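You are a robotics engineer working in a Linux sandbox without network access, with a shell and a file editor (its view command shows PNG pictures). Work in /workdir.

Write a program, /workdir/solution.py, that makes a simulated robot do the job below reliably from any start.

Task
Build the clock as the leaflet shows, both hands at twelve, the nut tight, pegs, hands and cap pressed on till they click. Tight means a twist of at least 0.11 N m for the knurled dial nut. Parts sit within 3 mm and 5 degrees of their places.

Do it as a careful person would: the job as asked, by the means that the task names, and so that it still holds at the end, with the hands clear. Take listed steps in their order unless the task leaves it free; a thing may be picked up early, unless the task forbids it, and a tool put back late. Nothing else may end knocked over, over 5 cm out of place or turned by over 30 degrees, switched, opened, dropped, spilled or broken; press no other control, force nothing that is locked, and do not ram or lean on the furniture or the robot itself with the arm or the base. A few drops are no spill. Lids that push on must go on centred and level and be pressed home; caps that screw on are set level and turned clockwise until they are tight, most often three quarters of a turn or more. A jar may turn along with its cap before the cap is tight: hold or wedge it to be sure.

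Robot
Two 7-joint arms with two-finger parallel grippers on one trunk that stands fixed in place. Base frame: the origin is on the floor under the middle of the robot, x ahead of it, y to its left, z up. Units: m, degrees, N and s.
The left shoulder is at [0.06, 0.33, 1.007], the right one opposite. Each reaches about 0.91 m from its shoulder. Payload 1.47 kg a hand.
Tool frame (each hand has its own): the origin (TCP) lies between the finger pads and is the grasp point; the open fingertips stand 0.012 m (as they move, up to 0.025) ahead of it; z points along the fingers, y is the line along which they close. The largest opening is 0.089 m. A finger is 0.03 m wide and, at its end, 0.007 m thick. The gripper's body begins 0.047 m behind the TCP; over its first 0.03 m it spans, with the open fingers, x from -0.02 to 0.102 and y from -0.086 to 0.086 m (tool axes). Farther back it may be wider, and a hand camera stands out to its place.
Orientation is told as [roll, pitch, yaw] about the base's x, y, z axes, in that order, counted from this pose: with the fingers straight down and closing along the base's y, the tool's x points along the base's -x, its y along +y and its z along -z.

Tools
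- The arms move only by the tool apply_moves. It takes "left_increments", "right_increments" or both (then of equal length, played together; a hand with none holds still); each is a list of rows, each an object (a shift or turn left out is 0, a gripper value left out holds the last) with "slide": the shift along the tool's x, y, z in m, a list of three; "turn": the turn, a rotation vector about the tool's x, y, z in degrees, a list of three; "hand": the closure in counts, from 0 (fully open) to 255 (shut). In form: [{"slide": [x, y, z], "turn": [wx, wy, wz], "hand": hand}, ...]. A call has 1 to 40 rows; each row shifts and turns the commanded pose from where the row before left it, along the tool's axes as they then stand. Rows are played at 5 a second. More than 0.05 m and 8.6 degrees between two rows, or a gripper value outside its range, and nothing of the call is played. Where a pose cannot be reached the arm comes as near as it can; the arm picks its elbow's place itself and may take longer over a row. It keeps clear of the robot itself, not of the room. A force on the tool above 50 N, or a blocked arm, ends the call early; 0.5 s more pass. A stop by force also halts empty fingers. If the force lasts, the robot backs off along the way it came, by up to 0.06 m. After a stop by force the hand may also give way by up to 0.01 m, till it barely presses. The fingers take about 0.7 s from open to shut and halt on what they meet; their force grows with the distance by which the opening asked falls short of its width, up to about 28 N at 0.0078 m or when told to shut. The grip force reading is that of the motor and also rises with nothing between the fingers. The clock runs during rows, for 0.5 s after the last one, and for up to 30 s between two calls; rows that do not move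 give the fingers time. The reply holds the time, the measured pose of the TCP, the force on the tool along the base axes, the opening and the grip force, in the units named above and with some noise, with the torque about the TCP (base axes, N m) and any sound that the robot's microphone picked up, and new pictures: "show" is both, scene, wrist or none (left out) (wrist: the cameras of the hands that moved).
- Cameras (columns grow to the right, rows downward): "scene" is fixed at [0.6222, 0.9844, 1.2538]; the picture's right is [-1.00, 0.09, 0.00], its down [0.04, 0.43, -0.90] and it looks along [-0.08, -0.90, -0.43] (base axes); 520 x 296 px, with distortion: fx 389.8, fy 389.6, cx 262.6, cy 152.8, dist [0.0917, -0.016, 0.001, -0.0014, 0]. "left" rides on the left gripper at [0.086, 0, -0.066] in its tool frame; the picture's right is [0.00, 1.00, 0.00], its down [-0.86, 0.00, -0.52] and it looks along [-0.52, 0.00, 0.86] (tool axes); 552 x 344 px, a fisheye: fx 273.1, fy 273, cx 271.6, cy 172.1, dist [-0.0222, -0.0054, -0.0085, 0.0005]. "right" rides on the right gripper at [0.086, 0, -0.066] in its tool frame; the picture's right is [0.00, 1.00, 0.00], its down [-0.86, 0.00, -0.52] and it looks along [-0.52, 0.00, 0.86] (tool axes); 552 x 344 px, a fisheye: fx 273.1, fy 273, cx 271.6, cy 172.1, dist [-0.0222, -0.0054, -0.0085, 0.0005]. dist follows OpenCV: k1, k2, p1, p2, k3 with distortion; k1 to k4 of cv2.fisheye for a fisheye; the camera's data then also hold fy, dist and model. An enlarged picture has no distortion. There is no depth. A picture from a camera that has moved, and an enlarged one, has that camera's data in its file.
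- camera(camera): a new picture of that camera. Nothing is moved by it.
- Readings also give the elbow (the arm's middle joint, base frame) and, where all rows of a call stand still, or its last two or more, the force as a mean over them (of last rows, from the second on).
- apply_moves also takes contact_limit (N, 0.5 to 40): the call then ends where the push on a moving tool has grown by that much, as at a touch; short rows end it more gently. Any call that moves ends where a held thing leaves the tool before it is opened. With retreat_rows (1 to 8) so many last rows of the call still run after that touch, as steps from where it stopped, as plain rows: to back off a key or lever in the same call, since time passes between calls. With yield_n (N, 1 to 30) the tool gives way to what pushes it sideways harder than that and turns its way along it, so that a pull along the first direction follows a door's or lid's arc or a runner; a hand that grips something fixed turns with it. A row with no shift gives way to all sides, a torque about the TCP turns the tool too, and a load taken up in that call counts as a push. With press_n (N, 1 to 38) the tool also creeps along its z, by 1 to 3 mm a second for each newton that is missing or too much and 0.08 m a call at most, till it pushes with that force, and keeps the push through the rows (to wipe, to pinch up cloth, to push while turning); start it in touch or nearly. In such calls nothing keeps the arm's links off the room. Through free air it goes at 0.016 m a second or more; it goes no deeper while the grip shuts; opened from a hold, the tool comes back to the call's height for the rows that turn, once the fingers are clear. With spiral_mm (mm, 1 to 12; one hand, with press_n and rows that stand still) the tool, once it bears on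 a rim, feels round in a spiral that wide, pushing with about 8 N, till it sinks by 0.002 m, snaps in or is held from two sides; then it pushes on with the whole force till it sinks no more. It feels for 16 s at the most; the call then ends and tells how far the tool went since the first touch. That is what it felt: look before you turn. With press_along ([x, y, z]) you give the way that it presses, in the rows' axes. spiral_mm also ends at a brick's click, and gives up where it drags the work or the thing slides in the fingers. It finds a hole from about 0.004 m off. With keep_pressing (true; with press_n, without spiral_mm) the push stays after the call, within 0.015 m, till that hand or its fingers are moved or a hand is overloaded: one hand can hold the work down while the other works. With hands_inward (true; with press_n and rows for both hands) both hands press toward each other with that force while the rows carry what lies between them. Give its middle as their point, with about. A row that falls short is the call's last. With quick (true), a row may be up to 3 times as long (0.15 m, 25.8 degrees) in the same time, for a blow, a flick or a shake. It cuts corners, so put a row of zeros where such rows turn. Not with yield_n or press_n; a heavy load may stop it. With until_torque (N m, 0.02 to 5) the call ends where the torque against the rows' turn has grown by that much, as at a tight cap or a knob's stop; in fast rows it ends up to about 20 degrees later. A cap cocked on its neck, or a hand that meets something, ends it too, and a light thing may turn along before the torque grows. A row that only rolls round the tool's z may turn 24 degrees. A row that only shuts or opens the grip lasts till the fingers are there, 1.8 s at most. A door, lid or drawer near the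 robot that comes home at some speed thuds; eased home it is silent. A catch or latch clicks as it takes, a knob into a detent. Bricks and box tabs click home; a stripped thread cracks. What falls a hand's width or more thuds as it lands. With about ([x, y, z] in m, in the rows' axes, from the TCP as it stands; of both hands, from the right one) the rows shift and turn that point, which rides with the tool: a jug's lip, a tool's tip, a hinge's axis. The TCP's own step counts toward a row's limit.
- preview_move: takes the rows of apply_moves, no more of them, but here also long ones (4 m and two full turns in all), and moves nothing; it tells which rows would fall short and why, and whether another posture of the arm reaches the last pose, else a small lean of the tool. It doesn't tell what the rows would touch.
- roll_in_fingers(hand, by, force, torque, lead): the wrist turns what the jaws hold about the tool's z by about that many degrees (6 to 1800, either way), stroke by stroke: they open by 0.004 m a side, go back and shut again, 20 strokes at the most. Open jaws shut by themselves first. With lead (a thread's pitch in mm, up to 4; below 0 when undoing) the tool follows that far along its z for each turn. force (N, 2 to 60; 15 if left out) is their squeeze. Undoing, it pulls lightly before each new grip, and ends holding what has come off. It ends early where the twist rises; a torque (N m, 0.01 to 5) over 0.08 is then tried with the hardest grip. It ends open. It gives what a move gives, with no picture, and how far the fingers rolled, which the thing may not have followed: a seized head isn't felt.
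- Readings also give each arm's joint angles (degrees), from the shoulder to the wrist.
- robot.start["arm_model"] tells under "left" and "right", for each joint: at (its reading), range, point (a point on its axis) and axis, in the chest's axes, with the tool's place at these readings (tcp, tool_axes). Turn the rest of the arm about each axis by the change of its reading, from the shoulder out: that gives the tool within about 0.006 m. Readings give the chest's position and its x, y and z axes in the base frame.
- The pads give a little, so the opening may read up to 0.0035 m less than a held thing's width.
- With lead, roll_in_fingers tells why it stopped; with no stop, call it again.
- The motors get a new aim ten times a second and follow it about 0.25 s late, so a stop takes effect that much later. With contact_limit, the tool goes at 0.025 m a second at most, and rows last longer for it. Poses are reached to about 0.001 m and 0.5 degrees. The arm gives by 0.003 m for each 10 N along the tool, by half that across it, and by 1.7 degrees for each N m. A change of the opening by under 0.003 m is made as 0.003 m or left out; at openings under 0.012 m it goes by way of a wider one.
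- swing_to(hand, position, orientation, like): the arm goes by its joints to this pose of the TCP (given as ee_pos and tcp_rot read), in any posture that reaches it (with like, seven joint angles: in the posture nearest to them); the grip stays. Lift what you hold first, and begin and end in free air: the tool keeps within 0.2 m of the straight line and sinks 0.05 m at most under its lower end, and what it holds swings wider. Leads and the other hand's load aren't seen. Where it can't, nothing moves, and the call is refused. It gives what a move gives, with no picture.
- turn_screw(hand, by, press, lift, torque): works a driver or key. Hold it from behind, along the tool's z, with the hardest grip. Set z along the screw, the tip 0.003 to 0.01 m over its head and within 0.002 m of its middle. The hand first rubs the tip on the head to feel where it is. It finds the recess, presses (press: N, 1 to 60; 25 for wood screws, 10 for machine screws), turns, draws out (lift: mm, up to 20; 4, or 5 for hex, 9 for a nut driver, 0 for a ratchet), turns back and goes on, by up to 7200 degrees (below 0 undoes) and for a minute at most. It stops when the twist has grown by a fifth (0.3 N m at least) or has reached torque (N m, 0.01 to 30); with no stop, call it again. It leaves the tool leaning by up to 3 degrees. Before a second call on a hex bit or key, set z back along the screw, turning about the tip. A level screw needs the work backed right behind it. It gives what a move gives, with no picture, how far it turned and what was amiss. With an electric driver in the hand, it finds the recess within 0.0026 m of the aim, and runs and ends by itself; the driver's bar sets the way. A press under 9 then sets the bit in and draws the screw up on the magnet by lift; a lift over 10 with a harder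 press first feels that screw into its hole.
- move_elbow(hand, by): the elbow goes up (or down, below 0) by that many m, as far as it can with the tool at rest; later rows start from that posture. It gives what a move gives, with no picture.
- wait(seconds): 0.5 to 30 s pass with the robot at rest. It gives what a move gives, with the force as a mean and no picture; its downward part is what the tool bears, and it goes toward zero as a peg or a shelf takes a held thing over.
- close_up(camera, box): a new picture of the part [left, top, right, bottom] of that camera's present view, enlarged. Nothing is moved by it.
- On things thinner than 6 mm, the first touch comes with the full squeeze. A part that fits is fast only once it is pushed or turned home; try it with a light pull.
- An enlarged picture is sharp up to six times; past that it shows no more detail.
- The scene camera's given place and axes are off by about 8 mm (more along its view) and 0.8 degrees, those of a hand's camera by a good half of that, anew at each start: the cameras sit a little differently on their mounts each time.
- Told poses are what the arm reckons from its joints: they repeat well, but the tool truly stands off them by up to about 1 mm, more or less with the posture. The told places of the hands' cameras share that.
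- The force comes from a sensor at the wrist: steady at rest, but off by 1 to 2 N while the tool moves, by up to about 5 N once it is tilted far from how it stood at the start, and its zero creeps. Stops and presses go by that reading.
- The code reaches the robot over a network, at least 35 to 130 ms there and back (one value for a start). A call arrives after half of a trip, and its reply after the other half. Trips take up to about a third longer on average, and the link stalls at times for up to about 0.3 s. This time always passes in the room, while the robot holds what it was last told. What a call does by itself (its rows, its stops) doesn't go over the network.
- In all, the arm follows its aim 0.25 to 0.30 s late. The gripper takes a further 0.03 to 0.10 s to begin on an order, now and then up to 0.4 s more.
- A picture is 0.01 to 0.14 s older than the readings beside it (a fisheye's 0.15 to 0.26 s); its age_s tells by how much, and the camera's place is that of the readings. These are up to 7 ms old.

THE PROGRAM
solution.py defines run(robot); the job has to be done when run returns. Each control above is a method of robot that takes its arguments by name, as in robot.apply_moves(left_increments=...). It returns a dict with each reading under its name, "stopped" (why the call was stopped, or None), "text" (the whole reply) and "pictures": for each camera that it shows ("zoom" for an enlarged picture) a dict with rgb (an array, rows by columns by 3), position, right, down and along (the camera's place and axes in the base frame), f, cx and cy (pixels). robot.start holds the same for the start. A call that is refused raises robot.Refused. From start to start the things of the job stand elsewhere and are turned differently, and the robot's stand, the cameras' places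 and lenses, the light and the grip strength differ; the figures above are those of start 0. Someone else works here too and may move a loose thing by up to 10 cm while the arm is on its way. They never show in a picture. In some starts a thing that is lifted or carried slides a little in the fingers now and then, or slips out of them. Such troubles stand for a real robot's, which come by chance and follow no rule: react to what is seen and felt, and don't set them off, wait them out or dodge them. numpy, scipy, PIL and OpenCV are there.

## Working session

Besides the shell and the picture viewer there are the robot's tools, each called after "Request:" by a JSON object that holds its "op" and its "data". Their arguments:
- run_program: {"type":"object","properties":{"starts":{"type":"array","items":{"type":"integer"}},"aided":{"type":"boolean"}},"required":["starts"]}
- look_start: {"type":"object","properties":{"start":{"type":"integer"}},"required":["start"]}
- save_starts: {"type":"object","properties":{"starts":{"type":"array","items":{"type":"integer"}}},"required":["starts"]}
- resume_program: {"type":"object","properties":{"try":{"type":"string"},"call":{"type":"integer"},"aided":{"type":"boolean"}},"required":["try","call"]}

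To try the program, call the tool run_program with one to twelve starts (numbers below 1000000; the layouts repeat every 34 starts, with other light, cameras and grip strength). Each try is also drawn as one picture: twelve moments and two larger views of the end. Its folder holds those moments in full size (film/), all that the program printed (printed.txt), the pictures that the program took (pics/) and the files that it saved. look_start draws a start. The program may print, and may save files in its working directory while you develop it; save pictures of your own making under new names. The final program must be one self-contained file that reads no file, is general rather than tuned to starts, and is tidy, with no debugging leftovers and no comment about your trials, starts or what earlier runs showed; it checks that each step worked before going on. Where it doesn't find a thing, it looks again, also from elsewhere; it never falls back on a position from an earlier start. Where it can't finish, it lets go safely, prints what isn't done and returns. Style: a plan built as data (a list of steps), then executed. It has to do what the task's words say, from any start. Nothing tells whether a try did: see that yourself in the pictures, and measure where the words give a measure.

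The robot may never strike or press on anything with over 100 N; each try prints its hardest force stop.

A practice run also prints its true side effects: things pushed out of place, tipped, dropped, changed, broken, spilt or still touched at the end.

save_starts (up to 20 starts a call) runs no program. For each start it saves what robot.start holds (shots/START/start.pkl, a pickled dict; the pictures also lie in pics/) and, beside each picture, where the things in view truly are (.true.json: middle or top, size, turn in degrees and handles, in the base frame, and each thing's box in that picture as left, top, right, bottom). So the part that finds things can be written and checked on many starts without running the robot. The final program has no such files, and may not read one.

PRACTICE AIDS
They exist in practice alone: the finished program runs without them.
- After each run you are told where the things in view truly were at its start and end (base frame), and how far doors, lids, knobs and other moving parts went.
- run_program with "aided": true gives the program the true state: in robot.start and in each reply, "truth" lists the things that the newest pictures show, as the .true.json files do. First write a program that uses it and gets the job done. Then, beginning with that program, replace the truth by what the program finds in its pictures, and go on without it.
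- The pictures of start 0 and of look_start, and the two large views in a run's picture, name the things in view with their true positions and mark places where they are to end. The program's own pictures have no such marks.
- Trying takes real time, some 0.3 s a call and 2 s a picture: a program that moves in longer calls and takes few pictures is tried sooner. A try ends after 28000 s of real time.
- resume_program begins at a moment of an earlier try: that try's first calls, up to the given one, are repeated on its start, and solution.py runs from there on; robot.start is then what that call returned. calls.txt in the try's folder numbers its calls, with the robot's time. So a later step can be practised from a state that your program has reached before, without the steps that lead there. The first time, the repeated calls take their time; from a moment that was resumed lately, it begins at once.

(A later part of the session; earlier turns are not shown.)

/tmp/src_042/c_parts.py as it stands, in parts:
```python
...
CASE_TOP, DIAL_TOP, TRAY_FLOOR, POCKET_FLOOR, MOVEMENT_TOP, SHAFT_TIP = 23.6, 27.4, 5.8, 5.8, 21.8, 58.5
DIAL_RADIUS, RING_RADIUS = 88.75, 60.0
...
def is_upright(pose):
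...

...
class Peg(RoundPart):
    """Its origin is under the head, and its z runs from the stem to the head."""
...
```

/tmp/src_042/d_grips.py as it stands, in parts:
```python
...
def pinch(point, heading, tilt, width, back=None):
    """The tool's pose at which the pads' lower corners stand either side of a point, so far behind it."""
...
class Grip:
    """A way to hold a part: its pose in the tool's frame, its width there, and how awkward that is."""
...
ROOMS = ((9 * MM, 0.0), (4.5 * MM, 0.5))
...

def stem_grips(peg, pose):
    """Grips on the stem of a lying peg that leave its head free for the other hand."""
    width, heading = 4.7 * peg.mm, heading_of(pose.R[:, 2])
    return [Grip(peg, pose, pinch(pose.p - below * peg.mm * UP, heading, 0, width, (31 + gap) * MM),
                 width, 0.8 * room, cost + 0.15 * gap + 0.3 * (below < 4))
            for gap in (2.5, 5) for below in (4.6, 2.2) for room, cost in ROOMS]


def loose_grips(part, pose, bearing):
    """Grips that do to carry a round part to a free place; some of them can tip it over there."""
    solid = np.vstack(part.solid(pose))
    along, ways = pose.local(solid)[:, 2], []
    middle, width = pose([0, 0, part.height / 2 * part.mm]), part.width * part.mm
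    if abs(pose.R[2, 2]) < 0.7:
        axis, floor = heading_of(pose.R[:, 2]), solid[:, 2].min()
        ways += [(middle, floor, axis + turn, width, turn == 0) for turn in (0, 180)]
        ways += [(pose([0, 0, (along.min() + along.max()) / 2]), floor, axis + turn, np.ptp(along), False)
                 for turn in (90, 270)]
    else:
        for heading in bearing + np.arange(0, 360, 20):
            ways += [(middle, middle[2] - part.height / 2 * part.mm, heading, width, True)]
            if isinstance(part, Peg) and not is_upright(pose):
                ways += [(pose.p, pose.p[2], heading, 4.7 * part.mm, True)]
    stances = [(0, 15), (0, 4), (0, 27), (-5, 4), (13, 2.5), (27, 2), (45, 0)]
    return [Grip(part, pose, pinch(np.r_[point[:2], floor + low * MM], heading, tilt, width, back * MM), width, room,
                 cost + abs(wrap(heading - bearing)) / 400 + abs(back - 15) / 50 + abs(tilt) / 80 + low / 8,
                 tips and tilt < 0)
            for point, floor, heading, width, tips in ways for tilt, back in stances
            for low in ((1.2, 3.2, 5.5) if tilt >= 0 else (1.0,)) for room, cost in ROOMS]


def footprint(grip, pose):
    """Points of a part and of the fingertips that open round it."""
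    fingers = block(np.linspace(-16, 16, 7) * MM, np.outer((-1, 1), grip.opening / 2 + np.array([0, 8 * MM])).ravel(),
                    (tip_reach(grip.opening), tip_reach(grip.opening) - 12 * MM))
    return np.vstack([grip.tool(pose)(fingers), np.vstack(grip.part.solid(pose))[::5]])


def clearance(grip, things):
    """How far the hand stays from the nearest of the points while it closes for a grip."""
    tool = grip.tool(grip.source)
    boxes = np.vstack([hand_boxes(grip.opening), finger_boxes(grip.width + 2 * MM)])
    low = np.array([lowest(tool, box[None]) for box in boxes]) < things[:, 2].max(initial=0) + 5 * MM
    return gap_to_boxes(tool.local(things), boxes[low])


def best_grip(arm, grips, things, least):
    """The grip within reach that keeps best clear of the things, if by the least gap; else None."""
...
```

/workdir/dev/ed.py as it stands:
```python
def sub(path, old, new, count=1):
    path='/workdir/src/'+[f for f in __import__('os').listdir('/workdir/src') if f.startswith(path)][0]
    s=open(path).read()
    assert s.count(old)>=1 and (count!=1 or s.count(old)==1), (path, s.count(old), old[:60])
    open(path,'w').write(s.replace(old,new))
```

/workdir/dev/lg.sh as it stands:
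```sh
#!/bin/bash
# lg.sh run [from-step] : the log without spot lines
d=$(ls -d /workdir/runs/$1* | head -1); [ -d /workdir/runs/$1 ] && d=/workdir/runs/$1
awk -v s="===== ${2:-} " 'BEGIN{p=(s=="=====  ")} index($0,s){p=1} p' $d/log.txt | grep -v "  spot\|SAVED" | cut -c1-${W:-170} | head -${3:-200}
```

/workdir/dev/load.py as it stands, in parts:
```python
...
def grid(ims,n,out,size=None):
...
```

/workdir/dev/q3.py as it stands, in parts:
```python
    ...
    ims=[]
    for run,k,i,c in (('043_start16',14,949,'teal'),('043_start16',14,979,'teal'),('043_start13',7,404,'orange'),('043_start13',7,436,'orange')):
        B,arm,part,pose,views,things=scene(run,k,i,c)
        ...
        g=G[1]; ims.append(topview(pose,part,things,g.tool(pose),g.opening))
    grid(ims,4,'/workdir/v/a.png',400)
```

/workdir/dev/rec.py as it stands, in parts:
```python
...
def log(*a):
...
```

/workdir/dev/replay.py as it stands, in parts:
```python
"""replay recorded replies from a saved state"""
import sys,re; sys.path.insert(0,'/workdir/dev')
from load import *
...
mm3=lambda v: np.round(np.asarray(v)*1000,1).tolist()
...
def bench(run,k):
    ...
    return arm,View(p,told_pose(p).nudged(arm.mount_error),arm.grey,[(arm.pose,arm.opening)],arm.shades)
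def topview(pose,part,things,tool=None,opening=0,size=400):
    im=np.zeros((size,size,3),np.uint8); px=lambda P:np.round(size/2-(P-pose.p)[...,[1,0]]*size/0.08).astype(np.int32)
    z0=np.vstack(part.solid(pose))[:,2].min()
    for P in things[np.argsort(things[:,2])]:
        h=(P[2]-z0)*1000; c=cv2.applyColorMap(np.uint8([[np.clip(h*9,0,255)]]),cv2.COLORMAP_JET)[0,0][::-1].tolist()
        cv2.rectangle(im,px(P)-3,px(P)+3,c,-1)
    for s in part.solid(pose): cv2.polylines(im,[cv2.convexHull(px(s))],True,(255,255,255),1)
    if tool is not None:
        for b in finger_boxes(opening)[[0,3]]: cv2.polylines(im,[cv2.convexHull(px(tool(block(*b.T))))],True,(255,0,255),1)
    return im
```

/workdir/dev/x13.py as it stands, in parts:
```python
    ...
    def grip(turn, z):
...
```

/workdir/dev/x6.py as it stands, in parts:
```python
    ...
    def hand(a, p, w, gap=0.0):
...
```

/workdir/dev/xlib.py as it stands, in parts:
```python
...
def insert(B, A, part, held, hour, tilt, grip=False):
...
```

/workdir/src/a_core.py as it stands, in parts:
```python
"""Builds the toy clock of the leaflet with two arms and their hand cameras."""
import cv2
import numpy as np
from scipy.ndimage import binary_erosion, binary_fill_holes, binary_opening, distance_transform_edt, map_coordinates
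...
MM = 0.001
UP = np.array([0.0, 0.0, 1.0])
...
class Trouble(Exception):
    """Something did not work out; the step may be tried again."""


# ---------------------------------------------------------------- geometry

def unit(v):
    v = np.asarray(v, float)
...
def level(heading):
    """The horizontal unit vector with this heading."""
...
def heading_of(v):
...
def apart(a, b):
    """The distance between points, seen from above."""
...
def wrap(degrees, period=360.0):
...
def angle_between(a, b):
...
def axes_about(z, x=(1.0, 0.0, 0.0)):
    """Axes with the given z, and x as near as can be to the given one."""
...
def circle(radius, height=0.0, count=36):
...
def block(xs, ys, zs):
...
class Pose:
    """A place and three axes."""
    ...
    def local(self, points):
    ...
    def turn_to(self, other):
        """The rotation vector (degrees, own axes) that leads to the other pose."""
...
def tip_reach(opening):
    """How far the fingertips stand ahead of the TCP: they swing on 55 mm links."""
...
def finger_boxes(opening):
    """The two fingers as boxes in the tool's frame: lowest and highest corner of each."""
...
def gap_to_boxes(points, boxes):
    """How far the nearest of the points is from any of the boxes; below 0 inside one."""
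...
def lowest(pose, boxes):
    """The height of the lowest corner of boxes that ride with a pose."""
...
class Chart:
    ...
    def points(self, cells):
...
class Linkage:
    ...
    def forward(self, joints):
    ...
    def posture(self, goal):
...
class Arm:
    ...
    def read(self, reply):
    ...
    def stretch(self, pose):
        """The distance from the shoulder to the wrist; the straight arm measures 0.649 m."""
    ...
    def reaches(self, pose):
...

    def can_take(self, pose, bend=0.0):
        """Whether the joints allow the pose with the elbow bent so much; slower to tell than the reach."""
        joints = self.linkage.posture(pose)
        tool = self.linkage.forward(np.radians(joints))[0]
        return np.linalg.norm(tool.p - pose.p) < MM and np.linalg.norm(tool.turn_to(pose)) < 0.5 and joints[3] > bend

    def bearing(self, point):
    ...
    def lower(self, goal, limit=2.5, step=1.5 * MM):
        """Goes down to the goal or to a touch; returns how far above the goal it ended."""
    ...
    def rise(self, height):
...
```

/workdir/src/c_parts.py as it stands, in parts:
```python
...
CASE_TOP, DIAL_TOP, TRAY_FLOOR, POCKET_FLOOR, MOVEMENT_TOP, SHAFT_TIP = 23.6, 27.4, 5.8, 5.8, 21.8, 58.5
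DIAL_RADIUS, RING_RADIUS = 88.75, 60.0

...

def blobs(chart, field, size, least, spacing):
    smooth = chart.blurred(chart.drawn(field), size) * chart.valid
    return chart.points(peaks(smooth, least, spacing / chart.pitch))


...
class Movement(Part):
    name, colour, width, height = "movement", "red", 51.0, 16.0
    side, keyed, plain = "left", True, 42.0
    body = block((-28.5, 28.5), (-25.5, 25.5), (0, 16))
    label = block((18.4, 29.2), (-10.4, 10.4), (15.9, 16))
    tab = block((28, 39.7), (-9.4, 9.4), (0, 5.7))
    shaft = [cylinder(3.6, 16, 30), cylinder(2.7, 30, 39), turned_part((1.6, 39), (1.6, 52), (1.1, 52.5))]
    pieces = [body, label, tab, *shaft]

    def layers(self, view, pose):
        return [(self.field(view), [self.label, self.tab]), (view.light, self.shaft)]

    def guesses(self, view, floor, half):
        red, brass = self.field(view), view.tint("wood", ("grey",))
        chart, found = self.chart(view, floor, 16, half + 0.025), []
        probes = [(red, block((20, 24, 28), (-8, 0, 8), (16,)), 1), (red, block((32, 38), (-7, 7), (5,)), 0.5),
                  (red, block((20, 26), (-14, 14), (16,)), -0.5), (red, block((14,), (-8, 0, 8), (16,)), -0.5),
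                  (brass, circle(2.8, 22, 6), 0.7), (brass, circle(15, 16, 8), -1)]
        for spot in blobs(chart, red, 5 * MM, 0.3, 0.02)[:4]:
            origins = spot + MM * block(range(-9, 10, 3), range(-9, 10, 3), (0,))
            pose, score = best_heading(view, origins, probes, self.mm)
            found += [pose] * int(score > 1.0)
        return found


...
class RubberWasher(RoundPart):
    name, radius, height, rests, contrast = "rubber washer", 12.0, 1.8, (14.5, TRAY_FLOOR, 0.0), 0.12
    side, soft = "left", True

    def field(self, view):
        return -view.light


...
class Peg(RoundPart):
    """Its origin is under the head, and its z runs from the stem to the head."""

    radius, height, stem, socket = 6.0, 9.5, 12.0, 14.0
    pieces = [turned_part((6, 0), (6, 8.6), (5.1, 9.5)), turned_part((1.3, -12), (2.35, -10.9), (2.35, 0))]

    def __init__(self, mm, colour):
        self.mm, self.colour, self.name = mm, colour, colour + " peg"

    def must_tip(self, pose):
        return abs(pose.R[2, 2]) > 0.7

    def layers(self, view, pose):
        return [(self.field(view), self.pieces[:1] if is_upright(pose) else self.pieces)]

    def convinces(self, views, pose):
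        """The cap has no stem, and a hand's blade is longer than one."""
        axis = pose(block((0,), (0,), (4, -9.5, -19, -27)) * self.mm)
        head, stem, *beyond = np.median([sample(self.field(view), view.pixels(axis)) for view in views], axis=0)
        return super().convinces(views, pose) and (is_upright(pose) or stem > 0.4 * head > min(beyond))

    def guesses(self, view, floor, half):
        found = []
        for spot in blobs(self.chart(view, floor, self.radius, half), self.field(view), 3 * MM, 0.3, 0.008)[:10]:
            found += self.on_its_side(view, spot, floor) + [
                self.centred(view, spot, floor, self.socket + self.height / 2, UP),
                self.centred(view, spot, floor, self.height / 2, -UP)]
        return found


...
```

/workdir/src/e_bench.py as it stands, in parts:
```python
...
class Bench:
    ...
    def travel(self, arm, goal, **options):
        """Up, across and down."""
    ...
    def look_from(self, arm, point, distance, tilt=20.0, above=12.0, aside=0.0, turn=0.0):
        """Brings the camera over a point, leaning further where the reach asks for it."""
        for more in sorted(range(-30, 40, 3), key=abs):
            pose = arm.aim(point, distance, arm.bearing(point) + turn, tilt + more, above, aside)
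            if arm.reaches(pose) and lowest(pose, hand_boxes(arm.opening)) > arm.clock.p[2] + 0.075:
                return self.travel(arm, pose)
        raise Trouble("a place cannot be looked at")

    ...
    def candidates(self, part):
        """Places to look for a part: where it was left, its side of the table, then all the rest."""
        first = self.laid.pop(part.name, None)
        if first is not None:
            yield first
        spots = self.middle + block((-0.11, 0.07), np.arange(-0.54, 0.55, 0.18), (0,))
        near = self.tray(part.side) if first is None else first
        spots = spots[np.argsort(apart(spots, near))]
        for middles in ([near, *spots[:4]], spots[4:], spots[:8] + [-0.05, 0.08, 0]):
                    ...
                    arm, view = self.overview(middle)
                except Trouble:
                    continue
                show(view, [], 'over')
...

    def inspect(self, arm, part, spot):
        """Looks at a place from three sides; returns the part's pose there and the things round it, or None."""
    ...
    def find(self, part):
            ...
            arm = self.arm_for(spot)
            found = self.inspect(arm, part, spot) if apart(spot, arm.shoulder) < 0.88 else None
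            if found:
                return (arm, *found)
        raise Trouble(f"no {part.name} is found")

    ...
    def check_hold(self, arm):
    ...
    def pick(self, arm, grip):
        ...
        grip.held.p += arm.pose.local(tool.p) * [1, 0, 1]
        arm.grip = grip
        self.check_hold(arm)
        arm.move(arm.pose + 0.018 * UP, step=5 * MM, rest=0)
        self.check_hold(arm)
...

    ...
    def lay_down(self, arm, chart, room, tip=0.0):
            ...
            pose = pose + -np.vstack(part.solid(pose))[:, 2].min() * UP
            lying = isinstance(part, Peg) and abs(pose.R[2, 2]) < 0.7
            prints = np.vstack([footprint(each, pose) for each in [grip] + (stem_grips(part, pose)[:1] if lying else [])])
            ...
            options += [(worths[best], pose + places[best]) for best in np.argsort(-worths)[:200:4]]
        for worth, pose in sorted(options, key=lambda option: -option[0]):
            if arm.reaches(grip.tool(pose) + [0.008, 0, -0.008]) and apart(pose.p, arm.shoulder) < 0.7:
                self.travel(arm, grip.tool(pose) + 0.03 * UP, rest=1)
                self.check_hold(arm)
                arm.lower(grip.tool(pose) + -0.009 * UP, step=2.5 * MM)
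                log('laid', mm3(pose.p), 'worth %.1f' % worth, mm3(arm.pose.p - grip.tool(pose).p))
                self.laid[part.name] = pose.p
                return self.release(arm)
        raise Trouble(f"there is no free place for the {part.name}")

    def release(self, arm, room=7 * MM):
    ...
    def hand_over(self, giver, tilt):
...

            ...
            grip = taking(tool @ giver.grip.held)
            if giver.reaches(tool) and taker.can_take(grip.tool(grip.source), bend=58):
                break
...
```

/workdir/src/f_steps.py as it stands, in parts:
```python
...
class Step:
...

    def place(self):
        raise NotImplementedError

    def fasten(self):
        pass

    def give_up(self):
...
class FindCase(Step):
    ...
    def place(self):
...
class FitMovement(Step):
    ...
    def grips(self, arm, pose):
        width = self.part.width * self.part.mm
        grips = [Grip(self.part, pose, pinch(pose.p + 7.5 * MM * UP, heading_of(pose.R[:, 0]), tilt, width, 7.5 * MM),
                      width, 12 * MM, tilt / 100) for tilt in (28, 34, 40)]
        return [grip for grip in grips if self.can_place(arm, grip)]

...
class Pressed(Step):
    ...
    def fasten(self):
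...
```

```bash
cd /workdir && cp -r src /tmp/src_043 && cat > /tmp/e1.py <<'EOF'
import sys; sys.path.insert(0,'/workdir/dev')
from ed import sub
sub('a','''    """Something did not work out; the step may be tried again."""
''','''    """Something did not work out; the step may be tried again."""


class OutOfSight(Trouble):
    """No camera can be brought over a place."""
''')
sub('a','''    def can_take(self, pose, bend=0.0):
        """Whether the joints allow the pose with the elbow bent so much; slower to tell than the reach."""
        joints = self.linkage.posture(pose)
        tool = self.linkage.forward(np.radians(joints))[0]
        return np.linalg.norm(tool.p - pose.p) < MM and np.linalg.norm(tool.turn_to(pose)) < 0.5 and joints[3] > bend
''','''    def can_take(self, pose):
        """Whether the joints allow the pose; slower to tell than the reach."""
        tool = self.linkage.forward(np.radians(self.linkage.posture(pose)))[0]
        return np.linalg.norm(tool.p - pose.p) < MM and np.linalg.norm(tool.turn_to(pose)) < 0.5
''')
s=open('/workdir/src/d_grips.py').read()
a=s.index('def stem_grips'); b=s.index('def clearance')
s=s[:a]+'''def stem_grips(peg, pose):
    """Grips on the stem of a lying peg that leave its head free for the other hand."""
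    width, heading = peg.stem_width * peg.mm, heading_of(pose.R[:, 2])
    return [Grip(peg, pose, pinch(pose.p - 4.8 * peg.mm * UP, heading, 0, width, (31 + gap) * MM),
                 width, 0.8 * room, cost + 0.15 * gap) for gap in (2.5, 5) for room, cost in ROOMS]


def contacts(points, heading):
    """Where two pads that close across the heading first touch a solid with these corners."""
    across = np.outer((-1, 1), points @ level(heading + 90))
    return np.array([points[side > side.max() - 0.3 * MM].mean(axis=0) for side in across])


def ways_to_pinch(part, pose):
    """Headings across which a part can be pinched, each with the two contacts, the floor under them and a cost."""
    solid, lying = part.solid(pose), is_lying(pose)
    body = np.vstack(solid) if lying else solid[0]
    axis, floor = heading_of(pose.R[:, 2 if lying else 0]), body[:, 2].min()
    ways = [(axis + turn, contacts(body, axis + turn), floor, 0.4 * (lying and turn % 90 > 0))
            for turn in range(0, 360, 15)]
    if isinstance(part, Peg) and not is_upright(pose):
        stem = pose(part.mm * circle(part.stem_width / 2, -8 if lying else -6))
        ways += [(axis + turn, contacts(stem, axis + turn), floor if lying else pose.p[2], 0.0)
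                 for turn in range(0, 360, 180 if lying else 15)]
    return ways


# Leans of the tool, each with how far behind the contacts the pads' lower corners stand (mm).
STANCES = ((0, 15), (0, 4), (0, 27), (-5, 4), (13, 2.5), (27, 2), (45, 0))


def loose_grips(part, pose, bearing):
    """Grips that do to carry a part to a free place; some of them can tip it over there."""
    grips, body = [], part.solid(pose)[0]
    for heading, touch, floor, cost in ways_to_pinch(part, pose):
        width, span = np.abs((touch[1] - touch[0]) @ np.column_stack([level(heading + 90), level(heading)]))
        tips = not is_lying(pose) or abs(wrap(heading - heading_of(pose.R[:, 2]))) < 1
        for (tilt, back), low in product(STANCES, (1.2, 3.2, 5.5) if width > 6 * MM else (1.2,)):
            tool = pinch(np.r_[touch.mean(axis=0)[:2], floor + low * MM], heading, tilt, width,
                         back * MM + span / 2 * np.sign(15 - back))
            on_pads = (np.abs(tool.local(touch)) < [14 * MM, 1, tip_reach(width) - 0.3 * MM]).all()
            if on_pads and gap_to_boxes(tool.local(body), finger_boxes(width + MM)) > 0:
                awkward = cost + abs(wrap(heading - bearing)) / 400 + abs(back - 15) / 50 + abs(tilt) / 80 + low / 8
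                grips += [Grip(part, pose, tool, width, room, awkward + more, tips and tilt < 0) for room, more in ROOMS]
    return grips


def footprint(grip, pose):
    """Points of a part and of the fingertips that open round it."""
    fingers = block(np.linspace(-16, 16, 7) * MM, np.outer((-1, 1), grip.opening / 2 + np.array([0, 8 * MM])).ravel(),
                    (tip_reach(grip.opening), tip_reach(grip.opening) - 12 * MM))
    corners = np.vstack([piece[::max(1, len(piece) // 8)] for piece in grip.part.solid(pose)])
    return np.vstack([grip.tool(pose)(fingers), *np.linspace(pose.p, corners, 4)])


'''+s[b:]
open('/workdir/src/d_grips.py','w').write(s)
sub('a','import cv2\n','from itertools import product\n\nimport cv2\n')
sub('c','''def blobs(''','''def is_lying(pose):
    return abs(pose.R[2, 2]) < 0.7


def blobs(''')
sub('c','radius, height, stem, socket = 6.0, 9.5, 12.0, 14.0','radius, height, stem, stem_width, socket = 6.0, 9.5, 12.0, 4.7, 14.0')
sub('c','        return abs(pose.R[2, 2]) > 0.7','        return not is_lying(pose)')
sub('c','"movement", "red", 51.0, 16.0','"movement", "red", 52.8, 16.0')
sub('c','(14.5, TRAY_FLOOR, 0.0)','(PIN_TOP, TRAY_FLOOR, 0.0)',2)
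sub('c','DIAL_RADIUS, RING_RADIUS = 88.75, 60.0','DIAL_RADIUS, RING_RADIUS, PIN_TOP = 88.75, 60.0, 13.2')
sub('e','raise Trouble("a place cannot be looked at")','raise OutOfSight("a place cannot be looked at")')
sub('e','''                except Trouble:
                    continue''','''                except OutOfSight:
                    continue''')
sub('e','''            found = self.inspect(arm, part, spot) if apart(spot, arm.shoulder) < 0.88 else None
            if found:
                return (arm, *found)
''','''            with suppress(OutOfSight):
                found = self.inspect(arm, part, spot)
                if found:
                    return (arm, *found)
''')
sub('a','from itertools import product\n','from contextlib import suppress\nfrom itertools import product\n')
sub('e','''        arm.grip = grip
        self.check_hold(arm)
''','''        if not grip.ready:
            grip.width = min(grip.width, max(arm.opening, part.height * self.mm))
        arm.grip = grip
        self.check_hold(arm)
''')
sub('e','isinstance(part, Peg) and abs(pose.R[2, 2]) < 0.7','isinstance(part, Peg) and is_lying(pose)')
sub('e','''        for worth, pose in sorted(options, key=lambda option: -option[0]):
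            if arm.reaches(grip.tool(pose) + [0.008, 0, -0.008]) and apart(pose.p, arm.shoulder) < 0.7:
                self.travel(arm, grip.tool(pose) + 0.03 * UP, rest=1)
                self.check_hold(arm)
                arm.lower(grip.tool(pose) + -0.009 * UP, step=2.5 * MM)
                log('laid', mm3(pose.p), 'worth %.1f' % worth, mm3(arm.pose.p - grip.tool(pose).p))
                self.laid[part.name] = pose.p
                return self.release(arm)
''','''        blocked = []
        for worth, pose in sorted(options, key=lambda option: -option[0]):
            if (arm.reaches(grip.tool(pose) + [0.008, 0, -0.008]) and apart(pose.p, arm.shoulder) < 0.7
                    and all(apart(pose.p, place) > 0.02 for place in blocked)):
                self.travel(arm, grip.tool(pose) + 0.03 * UP, rest=1)
                self.check_hold(arm)
                height = arm.lower(grip.tool(pose) + -0.009 * UP, step=2.5 * MM) - 0.009
                log('laid', mm3(pose.p), 'worth %.1f' % worth, mm3(arm.pose.p - grip.tool(pose).p))
                if height < 3 * MM or len(blocked) > 2:
                    self.laid[part.name] = pose.p
                    return self.release(arm)
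                blocked.append(pose.p)
                arm.rise(0.04)
''')
sub('e','if giver.reaches(tool) and taker.can_take(grip.tool(grip.source), bend=58):','if giver.reaches(tool) and taker.stretch(grip.tool(grip.source)) < 0.515:')
sub('f','''        width = self.part.width * self.part.mm
        grips = [Grip(self.part, pose, pinch(pose.p + 7.5 * MM * UP, heading_of(pose.R[:, 0]), tilt, width, 7.5 * MM),
                      width, 12 * MM, tilt / 100) for tilt in (28, 34, 40)]
''','''        width, heading = self.part.width * self.part.mm, heading_of(pose.R[:, 0])
        grips = [Grip(self.part, pose, pinch(pose.p + 7.5 * MM * UP, heading, tilt, width, back * MM),
                      width, 10 * MM, abs(tilt - 30) / 100)
                 for tilt, back in ((12, 13), (20, 10), (28, 7.5), (34, 7.5), (40, 7.5))]
''')
sub('f','''    def place(self):
        """Rubber clings to the thread, so the fingers, astride the shaft, then slide it down."""
        super().place()
''','''    def fasten(self):
        """Rubber clings to the thread, so the fingers, astride the shaft, slide it down."""
''')
EOF
python /tmp/e1.py && cat > dev/q9.py <<'EOF'
"""coverage of loose grips for pegs lying in a synthetic tray"""
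import sys,time; sys.path.insert(0,'/workdir/dev')
from replay import *
B,F=bench('043_start16',14); arm=B.right; rng=np.random.default_rng(0); out=[]
k=float(sys.argv[1]); mm=k*MM; z0=0.75
socks=np.array([[0.52+0.048*k*i,-0.3+0.048*k*j,z0] for i in range(3) for j in range(-1,3)])
T=[s+circle(8*mm+0.3*MM,h*mm,40) for s in socks for h in range(1,15)]+[s+circle(r*mm,14*mm,24) for s in socks for r in (2,4,6)]
xr=0.52-0.036*k; yr=-0.3+(0.096+0.03)*k
T+=[block((xr-2*MM,xr,xr+2*MM),np.arange(-0.4,yr,0.00125),z0+mm*np.array([1,3,5.5])),block(np.arange(xr,0.7,0.00125),(yr-2*MM,yr,yr+2*MM),z0+mm*np.array([1,3,5.5]))]
T=np.vstack(T); peg=Peg(mm,'teal'); ims=[]
while len(out)<int(sys.argv[2]):
    pose=Pose([rng.uniform(xr,0.58),rng.uniform(-0.26,yr),z0+6*mm],axes_about(level(rng.uniform(0,360)),UP))
    L=pose.local(T); r=np.hypot(L[:,0],L[:,1])
    if (((r<6*mm)&(L[:,2]>0)&(L[:,2]<9.5*mm))|((r<2.35*mm)&(L[:,2]<0)&(L[:,2]>-12*mm))).any() or apart(socks,pose.p).min()<0.008: continue
    things=T[np.abs(T-pose.p).max(axis=1)<0.045]; t=time.time()
    g0=best_grip(arm,stem_grips(peg,pose),things,0.9*MM)
    if g0: out.append((9,0,0)); continue
    G=loose_grips(peg,pose,arm.bearing(pose.p)); g1=best_grip(arm,G,things,-3*MM)
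    gap=clearance(g1,things)*1000; out.append((gap,g1.cost,time.time()-t))
    im=topview(pose,peg,things,g1.tool(pose),g1.opening,300); tool=g1.tool(pose)
    cv2.putText(im,'gap %.1f tilt %.0f low %.1f w %.0f'%(gap,angle_between(tool.R[:,2],-UP),(lowest(tool,finger_boxes(g1.width))-z0)*1000,g1.width*1000),(2,14),0,0.5,(255,255,0),1); ims.append((gap-g1.cost,im))
out=np.array(out); print(len(G),'direct',np.mean(out[:,0]==9),'gaps',np.sort(out[:,0])[:12],'time',out[:,2].max())
grid([i for _,i in sorted(ims,key=lambda e:e[0])[:18]],6,'/workdir/v/a.png')
EOF
python dev/q9.py 0.98 200
```

```text
Still running in the background as job /tmp/bash_jobs.1000/1b562ff0c0db (pid 6289).
```

View /workdir/v/a.png

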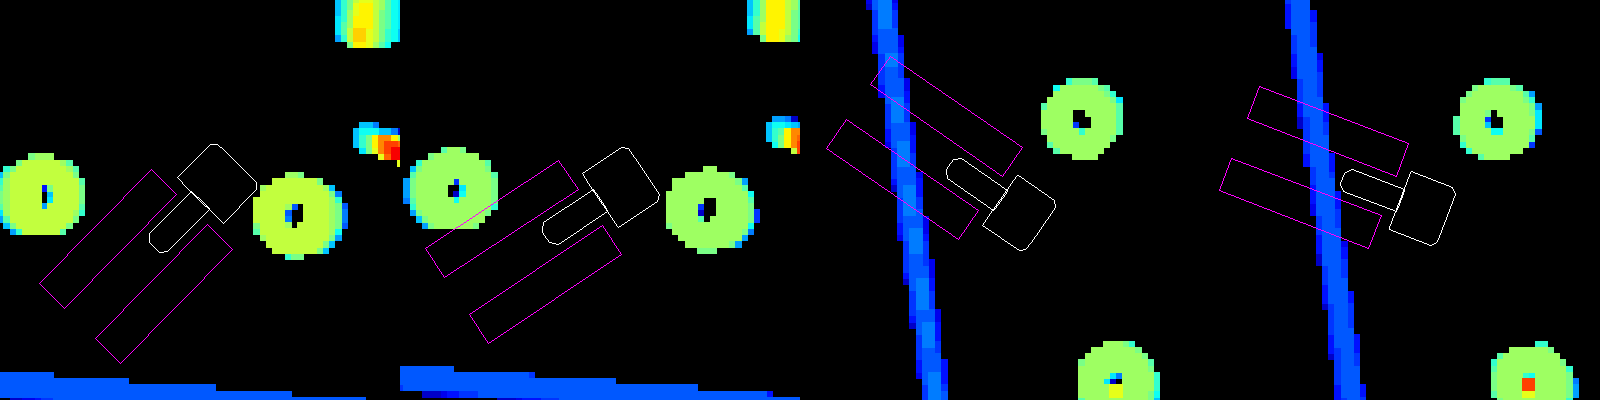

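```bash
cd /workdir && kill -- -$(cat /tmp/bash_jobs.1000/1b562ff0c0db/pid); sleep 1; timeout 200 python -m cProfile -s cumtime dev/q9.py 0.98 12 | head -30
```

```text
696 direct 0.0 gaps [0.03 0.15 0.15 0.83 1.29 1.91 2.2  2.2  2.24 2.29 2.4  2.98] time 2.2163925170898438
         4549692 function calls (4532810 primitive calls) in 59.661 seconds

   Ordered by: cumulative time

   ncalls  tottime  percall  cumtime  percall filename:lineno(function)
    534/1    0.005    0.000   59.661   59.661 {built-in method builtins.exec}
        1    0.011    0.011   59.661   59.661 q9.py:1(<module>)
       12    0.127    0.011   47.717    3.976 replay.py:32(topview)
    26335   47.092    0.002   47.092    0.002 {applyColorMap}
       24    0.025    0.001   10.352    0.431 d_grips.py:130(best_grip)
     4386    0.222    0.000    9.177    0.002 d_grips.py:122(clearance)
     8682    2.872    0.000    8.173    0.001 a_core.py:140(gap_to_boxes)
   342780    5.385    0.000    5.385    0.000 {method 'reduce' of 'numpy.ufunc' objects}
    22531    0.011    0.000    3.621    0.000 {method 'max' of 'numpy.ndarray' objects}
    22531    0.006    0.000    3.610    0.000 _methods.py:41(_amax)
    26068    0.274    0.000    1.761    0.000 _linalg.py:2623(norm)
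       72    0.004    0.000    1.565    0.022 __init__.py:1(<module>)
       61    0.001    0.000    1.018    0.017 a_core.py:437(can_take)
       61    0.004    0.000    0.990    0.016 a_core.py:389(posture)
      244    0.109    0.000    0.976    0.004 a_core.py:374(solve)
       12    0.056    0.005    0.849    0.071 d_grips.py:98(loose_grips)
    649/1    0.003    0.000    0.634    0.634 <frozen importlib._bootstrap>:1349(_find_and_load)
    647/1    0.002    0.000    0.634    0.634 <frozen importlib._bootstrap>:1304(_find_and_load_unlocked)
    620/1    0.002    0.000    0.634    0.634 <frozen importlib._bootstrap>:911(_load_unlocked)
    507/1    0.001    0.000    0.634    0.634 <frozen importlib._bootstrap_external>:1017(exec_module)
   1530/3    0.001    0.000    0.634    0.211 <frozen importlib._bootstrap>:480(_call_with_frames_removed)
        1    0.000    0.000    0.633    0.633 replay.py:1(<module>)
    96504    0.169    0.000    0.608    0.000 a_core.py:147(lowest)
     4474    0.189    0.000    0.496    0.000 a_core.py:365(forward)
```

```bash
cd /workdir && python - <<'EOF'
s=open('dev/replay.py').read()
s=s.replace("c=cv2.applyColorMap(np.uint8([[np.clip(h*9,0,255)]]),cv2.COLORMAP_JET)[0,0][::-1].tolist()","c=JET[int(np.clip(h*9,0,255))]").replace("def topview","JET=cv2.applyColorMap(np.arange(256,dtype=np.uint8)[None],cv2.COLORMAP_JET)[0,:,::-1].tolist()\ndef topview")
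open('dev/replay.py','w').write(s)
EOF
timeout 500 python dev/q9.py 0.98 200
```

```text
696 direct 0.045 gaps [-0.03  0.03  0.03  0.03  0.03  0.03  0.03  0.03  0.03  0.03  0.11  0.13] time 2.166748285293579
```

View /workdir/v/a.png

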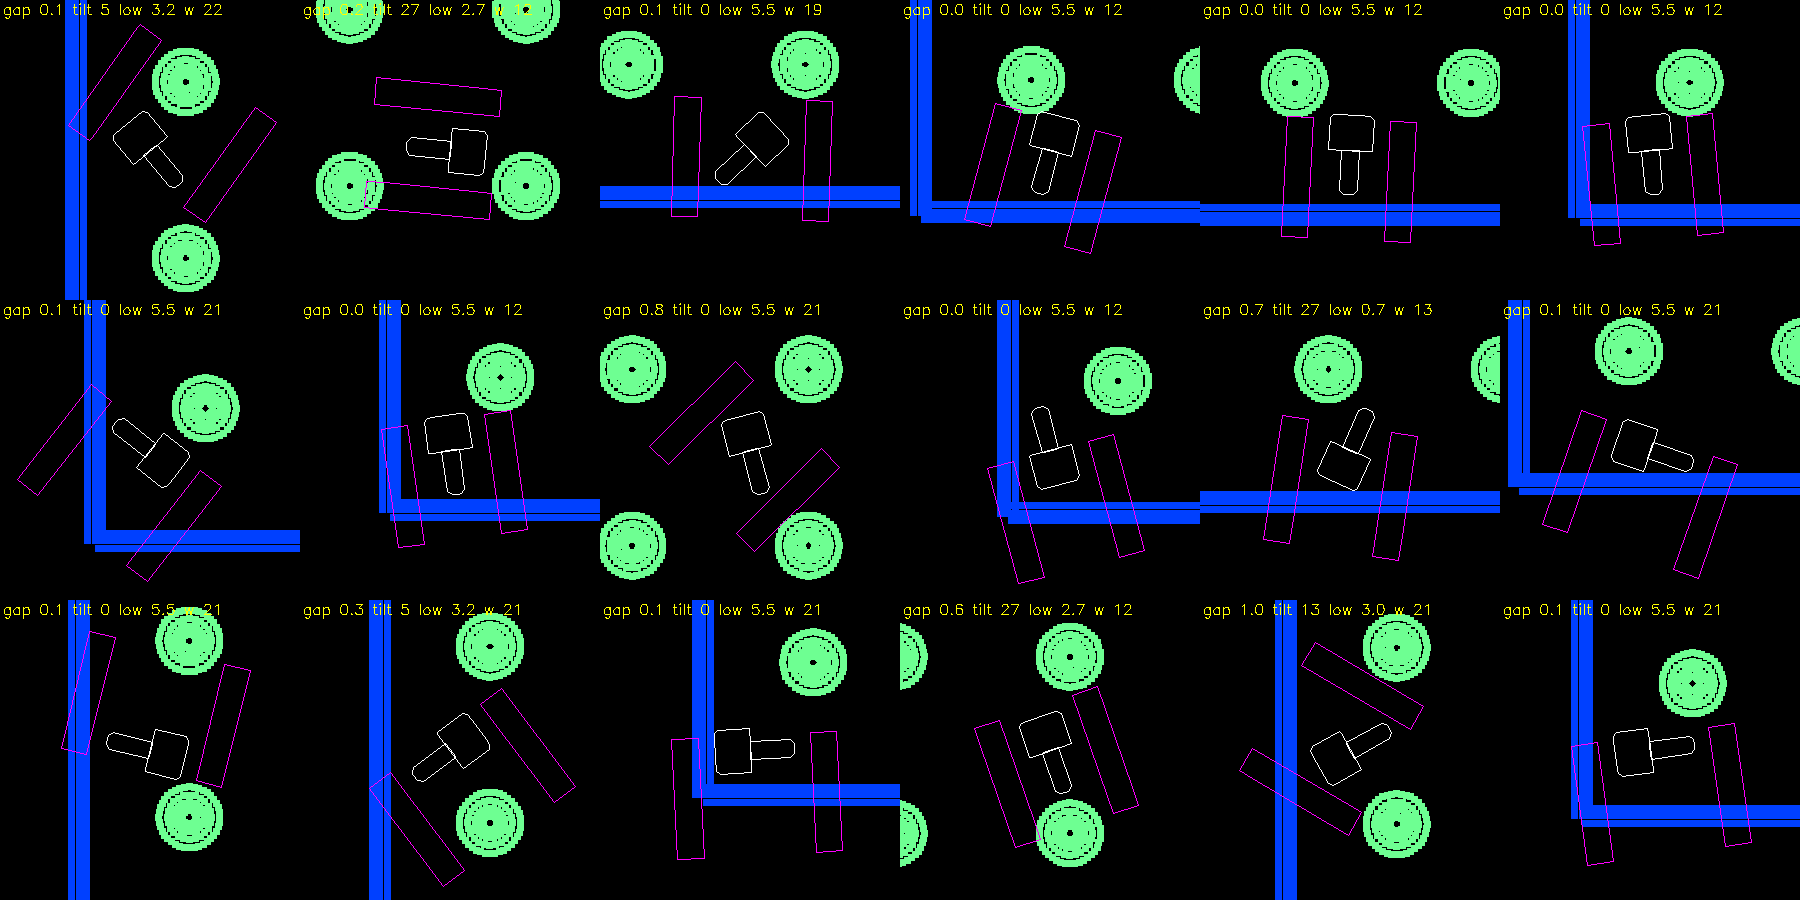

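```bash
cd /workdir && python - <<'EOF'
import re,glob,numpy as np
n=0
for d in sorted(glob.glob('runs/0[2-4]*/log.txt')):
    for l in open(d):
        if '=====' in l: step=l.split('=====')[1].strip()[:40]
        m=re.search(r'in hand (\[.*?\]) \[(.*?)\] ([\d.]+)',l)
        if m:
            n+=1; p=np.array(eval(m[1])); r=np.array(m[2].split(),float)
            if np.abs(p).max()>1.5 or np.abs(r).max()>3 or float(m[3])<0.5: print(d[5:-8],step,l.strip())
        if 'left the tool' in l: print(d[5:-8],step,l.strip()[:90])
        m=re.search(r'watch \((\[.*?\]), (\[.*?\])\)',l)
        if m and (np.abs(eval(m[1])).max()>3 or np.abs(eval(m[2])).max()>3): print(d[5:-8],l.strip())
print(n)
EOF
W=170 dev/lg.sh 043_start14 3 18; python dev/sh.py 043_start14 60 135 5 380
```

```text
036_start10 [162 230s] watch ([6.19, -0.37, -0.19], [0.1, 0.5, 0.4])
036_start11 [160 207s] watch ([5.51, -1.65, -2.04], [-0.1, 1.3, -0.5])
040_start11 5 press an orange peg in at 12 [75 336s] in hand [0.36, -0.38, 0.33] [-0.   0.9 -0. ] 0.48
041_start0 [195 264s] watch ([3.4, -1.9, -0.3], [0.3, 0.7, 0.1])
041_start0 21 press the cap on [717 1041s] in hand [-1.0, -0.1, -0.5] [-0.1  7.7  0.8] 0.64
041_start1 [161 219s] watch ([4.2, 0.6, -0.3], [-0.1, 0.8, 0.3])
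041_start1 21 press the cap on [599 859s] in hand [-0.9, -0.1, -0.5] [ 0.1  5.6 -0.3] 0.68
041_start2 21 press the cap on [715 1017s] in hand [-0.7, 0.1, -0.3] [-0.   4.9  0.4] 0.73
041_start3 21 press the cap on [725 1076s] in hand [0.2, -0.7, 0.1] [-0.   0.4  0.2] 0.21
041_start3 21 press the cap on [845 1217s] in hand [-1.1, 0.1, -0.5] [ 0.1  6.6 -0.5] 0.64
041_start5 [178 234s] watch ([4.8, -0.4, -2.4], [0.2, 1.0, 0.1])
041_start5 18 screw the nut tight [382 485s] in hand [-0.3, -0.2, 0.0] [-0.   4.3  0.2] 0.76
041_start5 21 press the cap on [698 999s] in hand [-0.8, 0.4, -0.4] [-0.   5.6  0.1] 0.66
042_start12 [179 240s] watch ([3.5, 1.8, 0.1], [-0.3, 0.9, 0.1])
042_start12 5 press an orange peg in at 12 cpu 11 [295 401s] in hand [-0.7, 0.1, -0.4] [-0.1  0.3  0. ] 0.38
042_start12 6 press an orange peg in at 3 cpu 15 [722 881s] in hand [-0.3, 0.2, -0.1] [0.1 0.1 0. ] 0.38
042_start4 [168 232s] watch ([5.6, 0.8, -1.3], [-0.2, 0.5, -0.3])
042_start7 [206 280s] watch ([3.1, -2.6, 0.3], [-0.1, 0.5, -0.3])
042_start7 21 press the cap on cpu 51 [1662 2279s] in hand [-1.0, -0.1, -0.5] [-0.1  6.7  0.6] 0.71
042_start9 [220 295s] watch ([3.7, 0.3, 0.1], [-0.0, 0.7, 0.5])
042_start9 12 press a teal peg in at 5 cpu 46 [1375 1744s] in hand [0.0, 0.0, 0.0] [ 0.   0.2 -0. ] 0.49
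043_start10 [176 245s] watch ([6.2, 0.6, 1.2], [0.1, 0.3, 0.1])
043_start13 [321 420s] watch ([3.1, -0.5, -0.3], [-0.2, 1.0, -0.1])
043_start14 [185 257s] watch ([3.8, -0.9, -0.5], [-0.1, 1.0, 0.1])
043_start15 4 put the rubber washer on the shaft cpu [144 186s] TROUBLE stopped in row 24 (left hand): the held thing left the tool; the comman
043_start15 [201 279s] watch ([4.2, 0.9, -0.5], [-0.1, 0.6, 0.3])
043_start16 12 press a teal peg in at 4 cpu 29 [790 1064s] in hand [-1.4, 0.1, -0.7] [-0.   0.8  0. ] 0.45
043_start17 17 press a teal peg in at 11 cpu 43 [1172 1573s] TROUBLE stopped in row 1 (right hand): the held thing left the tool; the comm
043_start4 [172 234s] watch ([4.8, 0.7, -0.4], [-0.1, 0.8, -0.2])
043_start6 [171 231s] watch ([3.4, -0.9, -1.1], [0.1, 0.7, -0.0])
043_start8 22 press the cap on cpu 60 [1892 2612s] in hand [-0.8, -0.1, -0.4] [-0.2  3.8 -0. ] 0.69
247
[63 73s] ===== 3 put the movement in the case cpu 5
[79 93s] inspect movement ([570.4, 193.7, 737.2], [-1.0, 1.4, -66.7]) tilt 2 0.8 44.7
[82 98s] close [0.0, -0.3, 0.0] 0.6 w 51.1 cost 0.28 ([-11.9, 0.0, 32.7], [173.0, -0.6, 44.1])
[85 104s] picked [0.4, 0.1, 0.9] w 53.7 [ 0.9 -0.2  1.6] 27.4
[90 112s] TROUBLE the case is not where it was
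[98 121s] clock left [0.0, 0.2, 0.0] 1.49
[99 121s] sits ([0.0, 0.0, 0.0], [0.0, 0.0, 0.0]) 0.0 -0.2
[102 125s] clock left [0.0, -0.2, 0.0] 1.48
[103 125s] in hand [0.5, -0.1, 0.1] [-0.4 -0.3  0.1] 0.64
[106 132s] feel [0.0, 0.0, 0.0] [-0.4, 0.0, 2.0] through 4.5
[112 139s] clock left [-0.7, 0.2, 0.0] 1.88
[113 139s] sits ([-0.5, 0.0, 3.6], [-0.0, -0.0, -0.0]) 0.83 42.0
[113 139s] ===== 4 put the rubber washer on the shaft cpu 8
[127 157s] inspect rubber washer ([574.1, 294.1, 744.4], [-1.4, -0.2, 0.4]) tilt 1 0.89 16.2
[130 161s] close [0.0, -0.6, 0.0] 1.0 w 24.0 cost 0.00 ([-13.2, 0.0, 23.2], [-165.9, 7.2, -68.4])
[135 173s] picked [0.1, 0.4, 0.2] w 22.4 [-0.8  1.6  0.2] 0.3
[140 181s] shaft [-1.3, -0.7, 0.0] 0.63
[144 190s] feel [0.0, 0.0, 0.0] [-0.2, 0.0, -1.5] through 13.0
12
```

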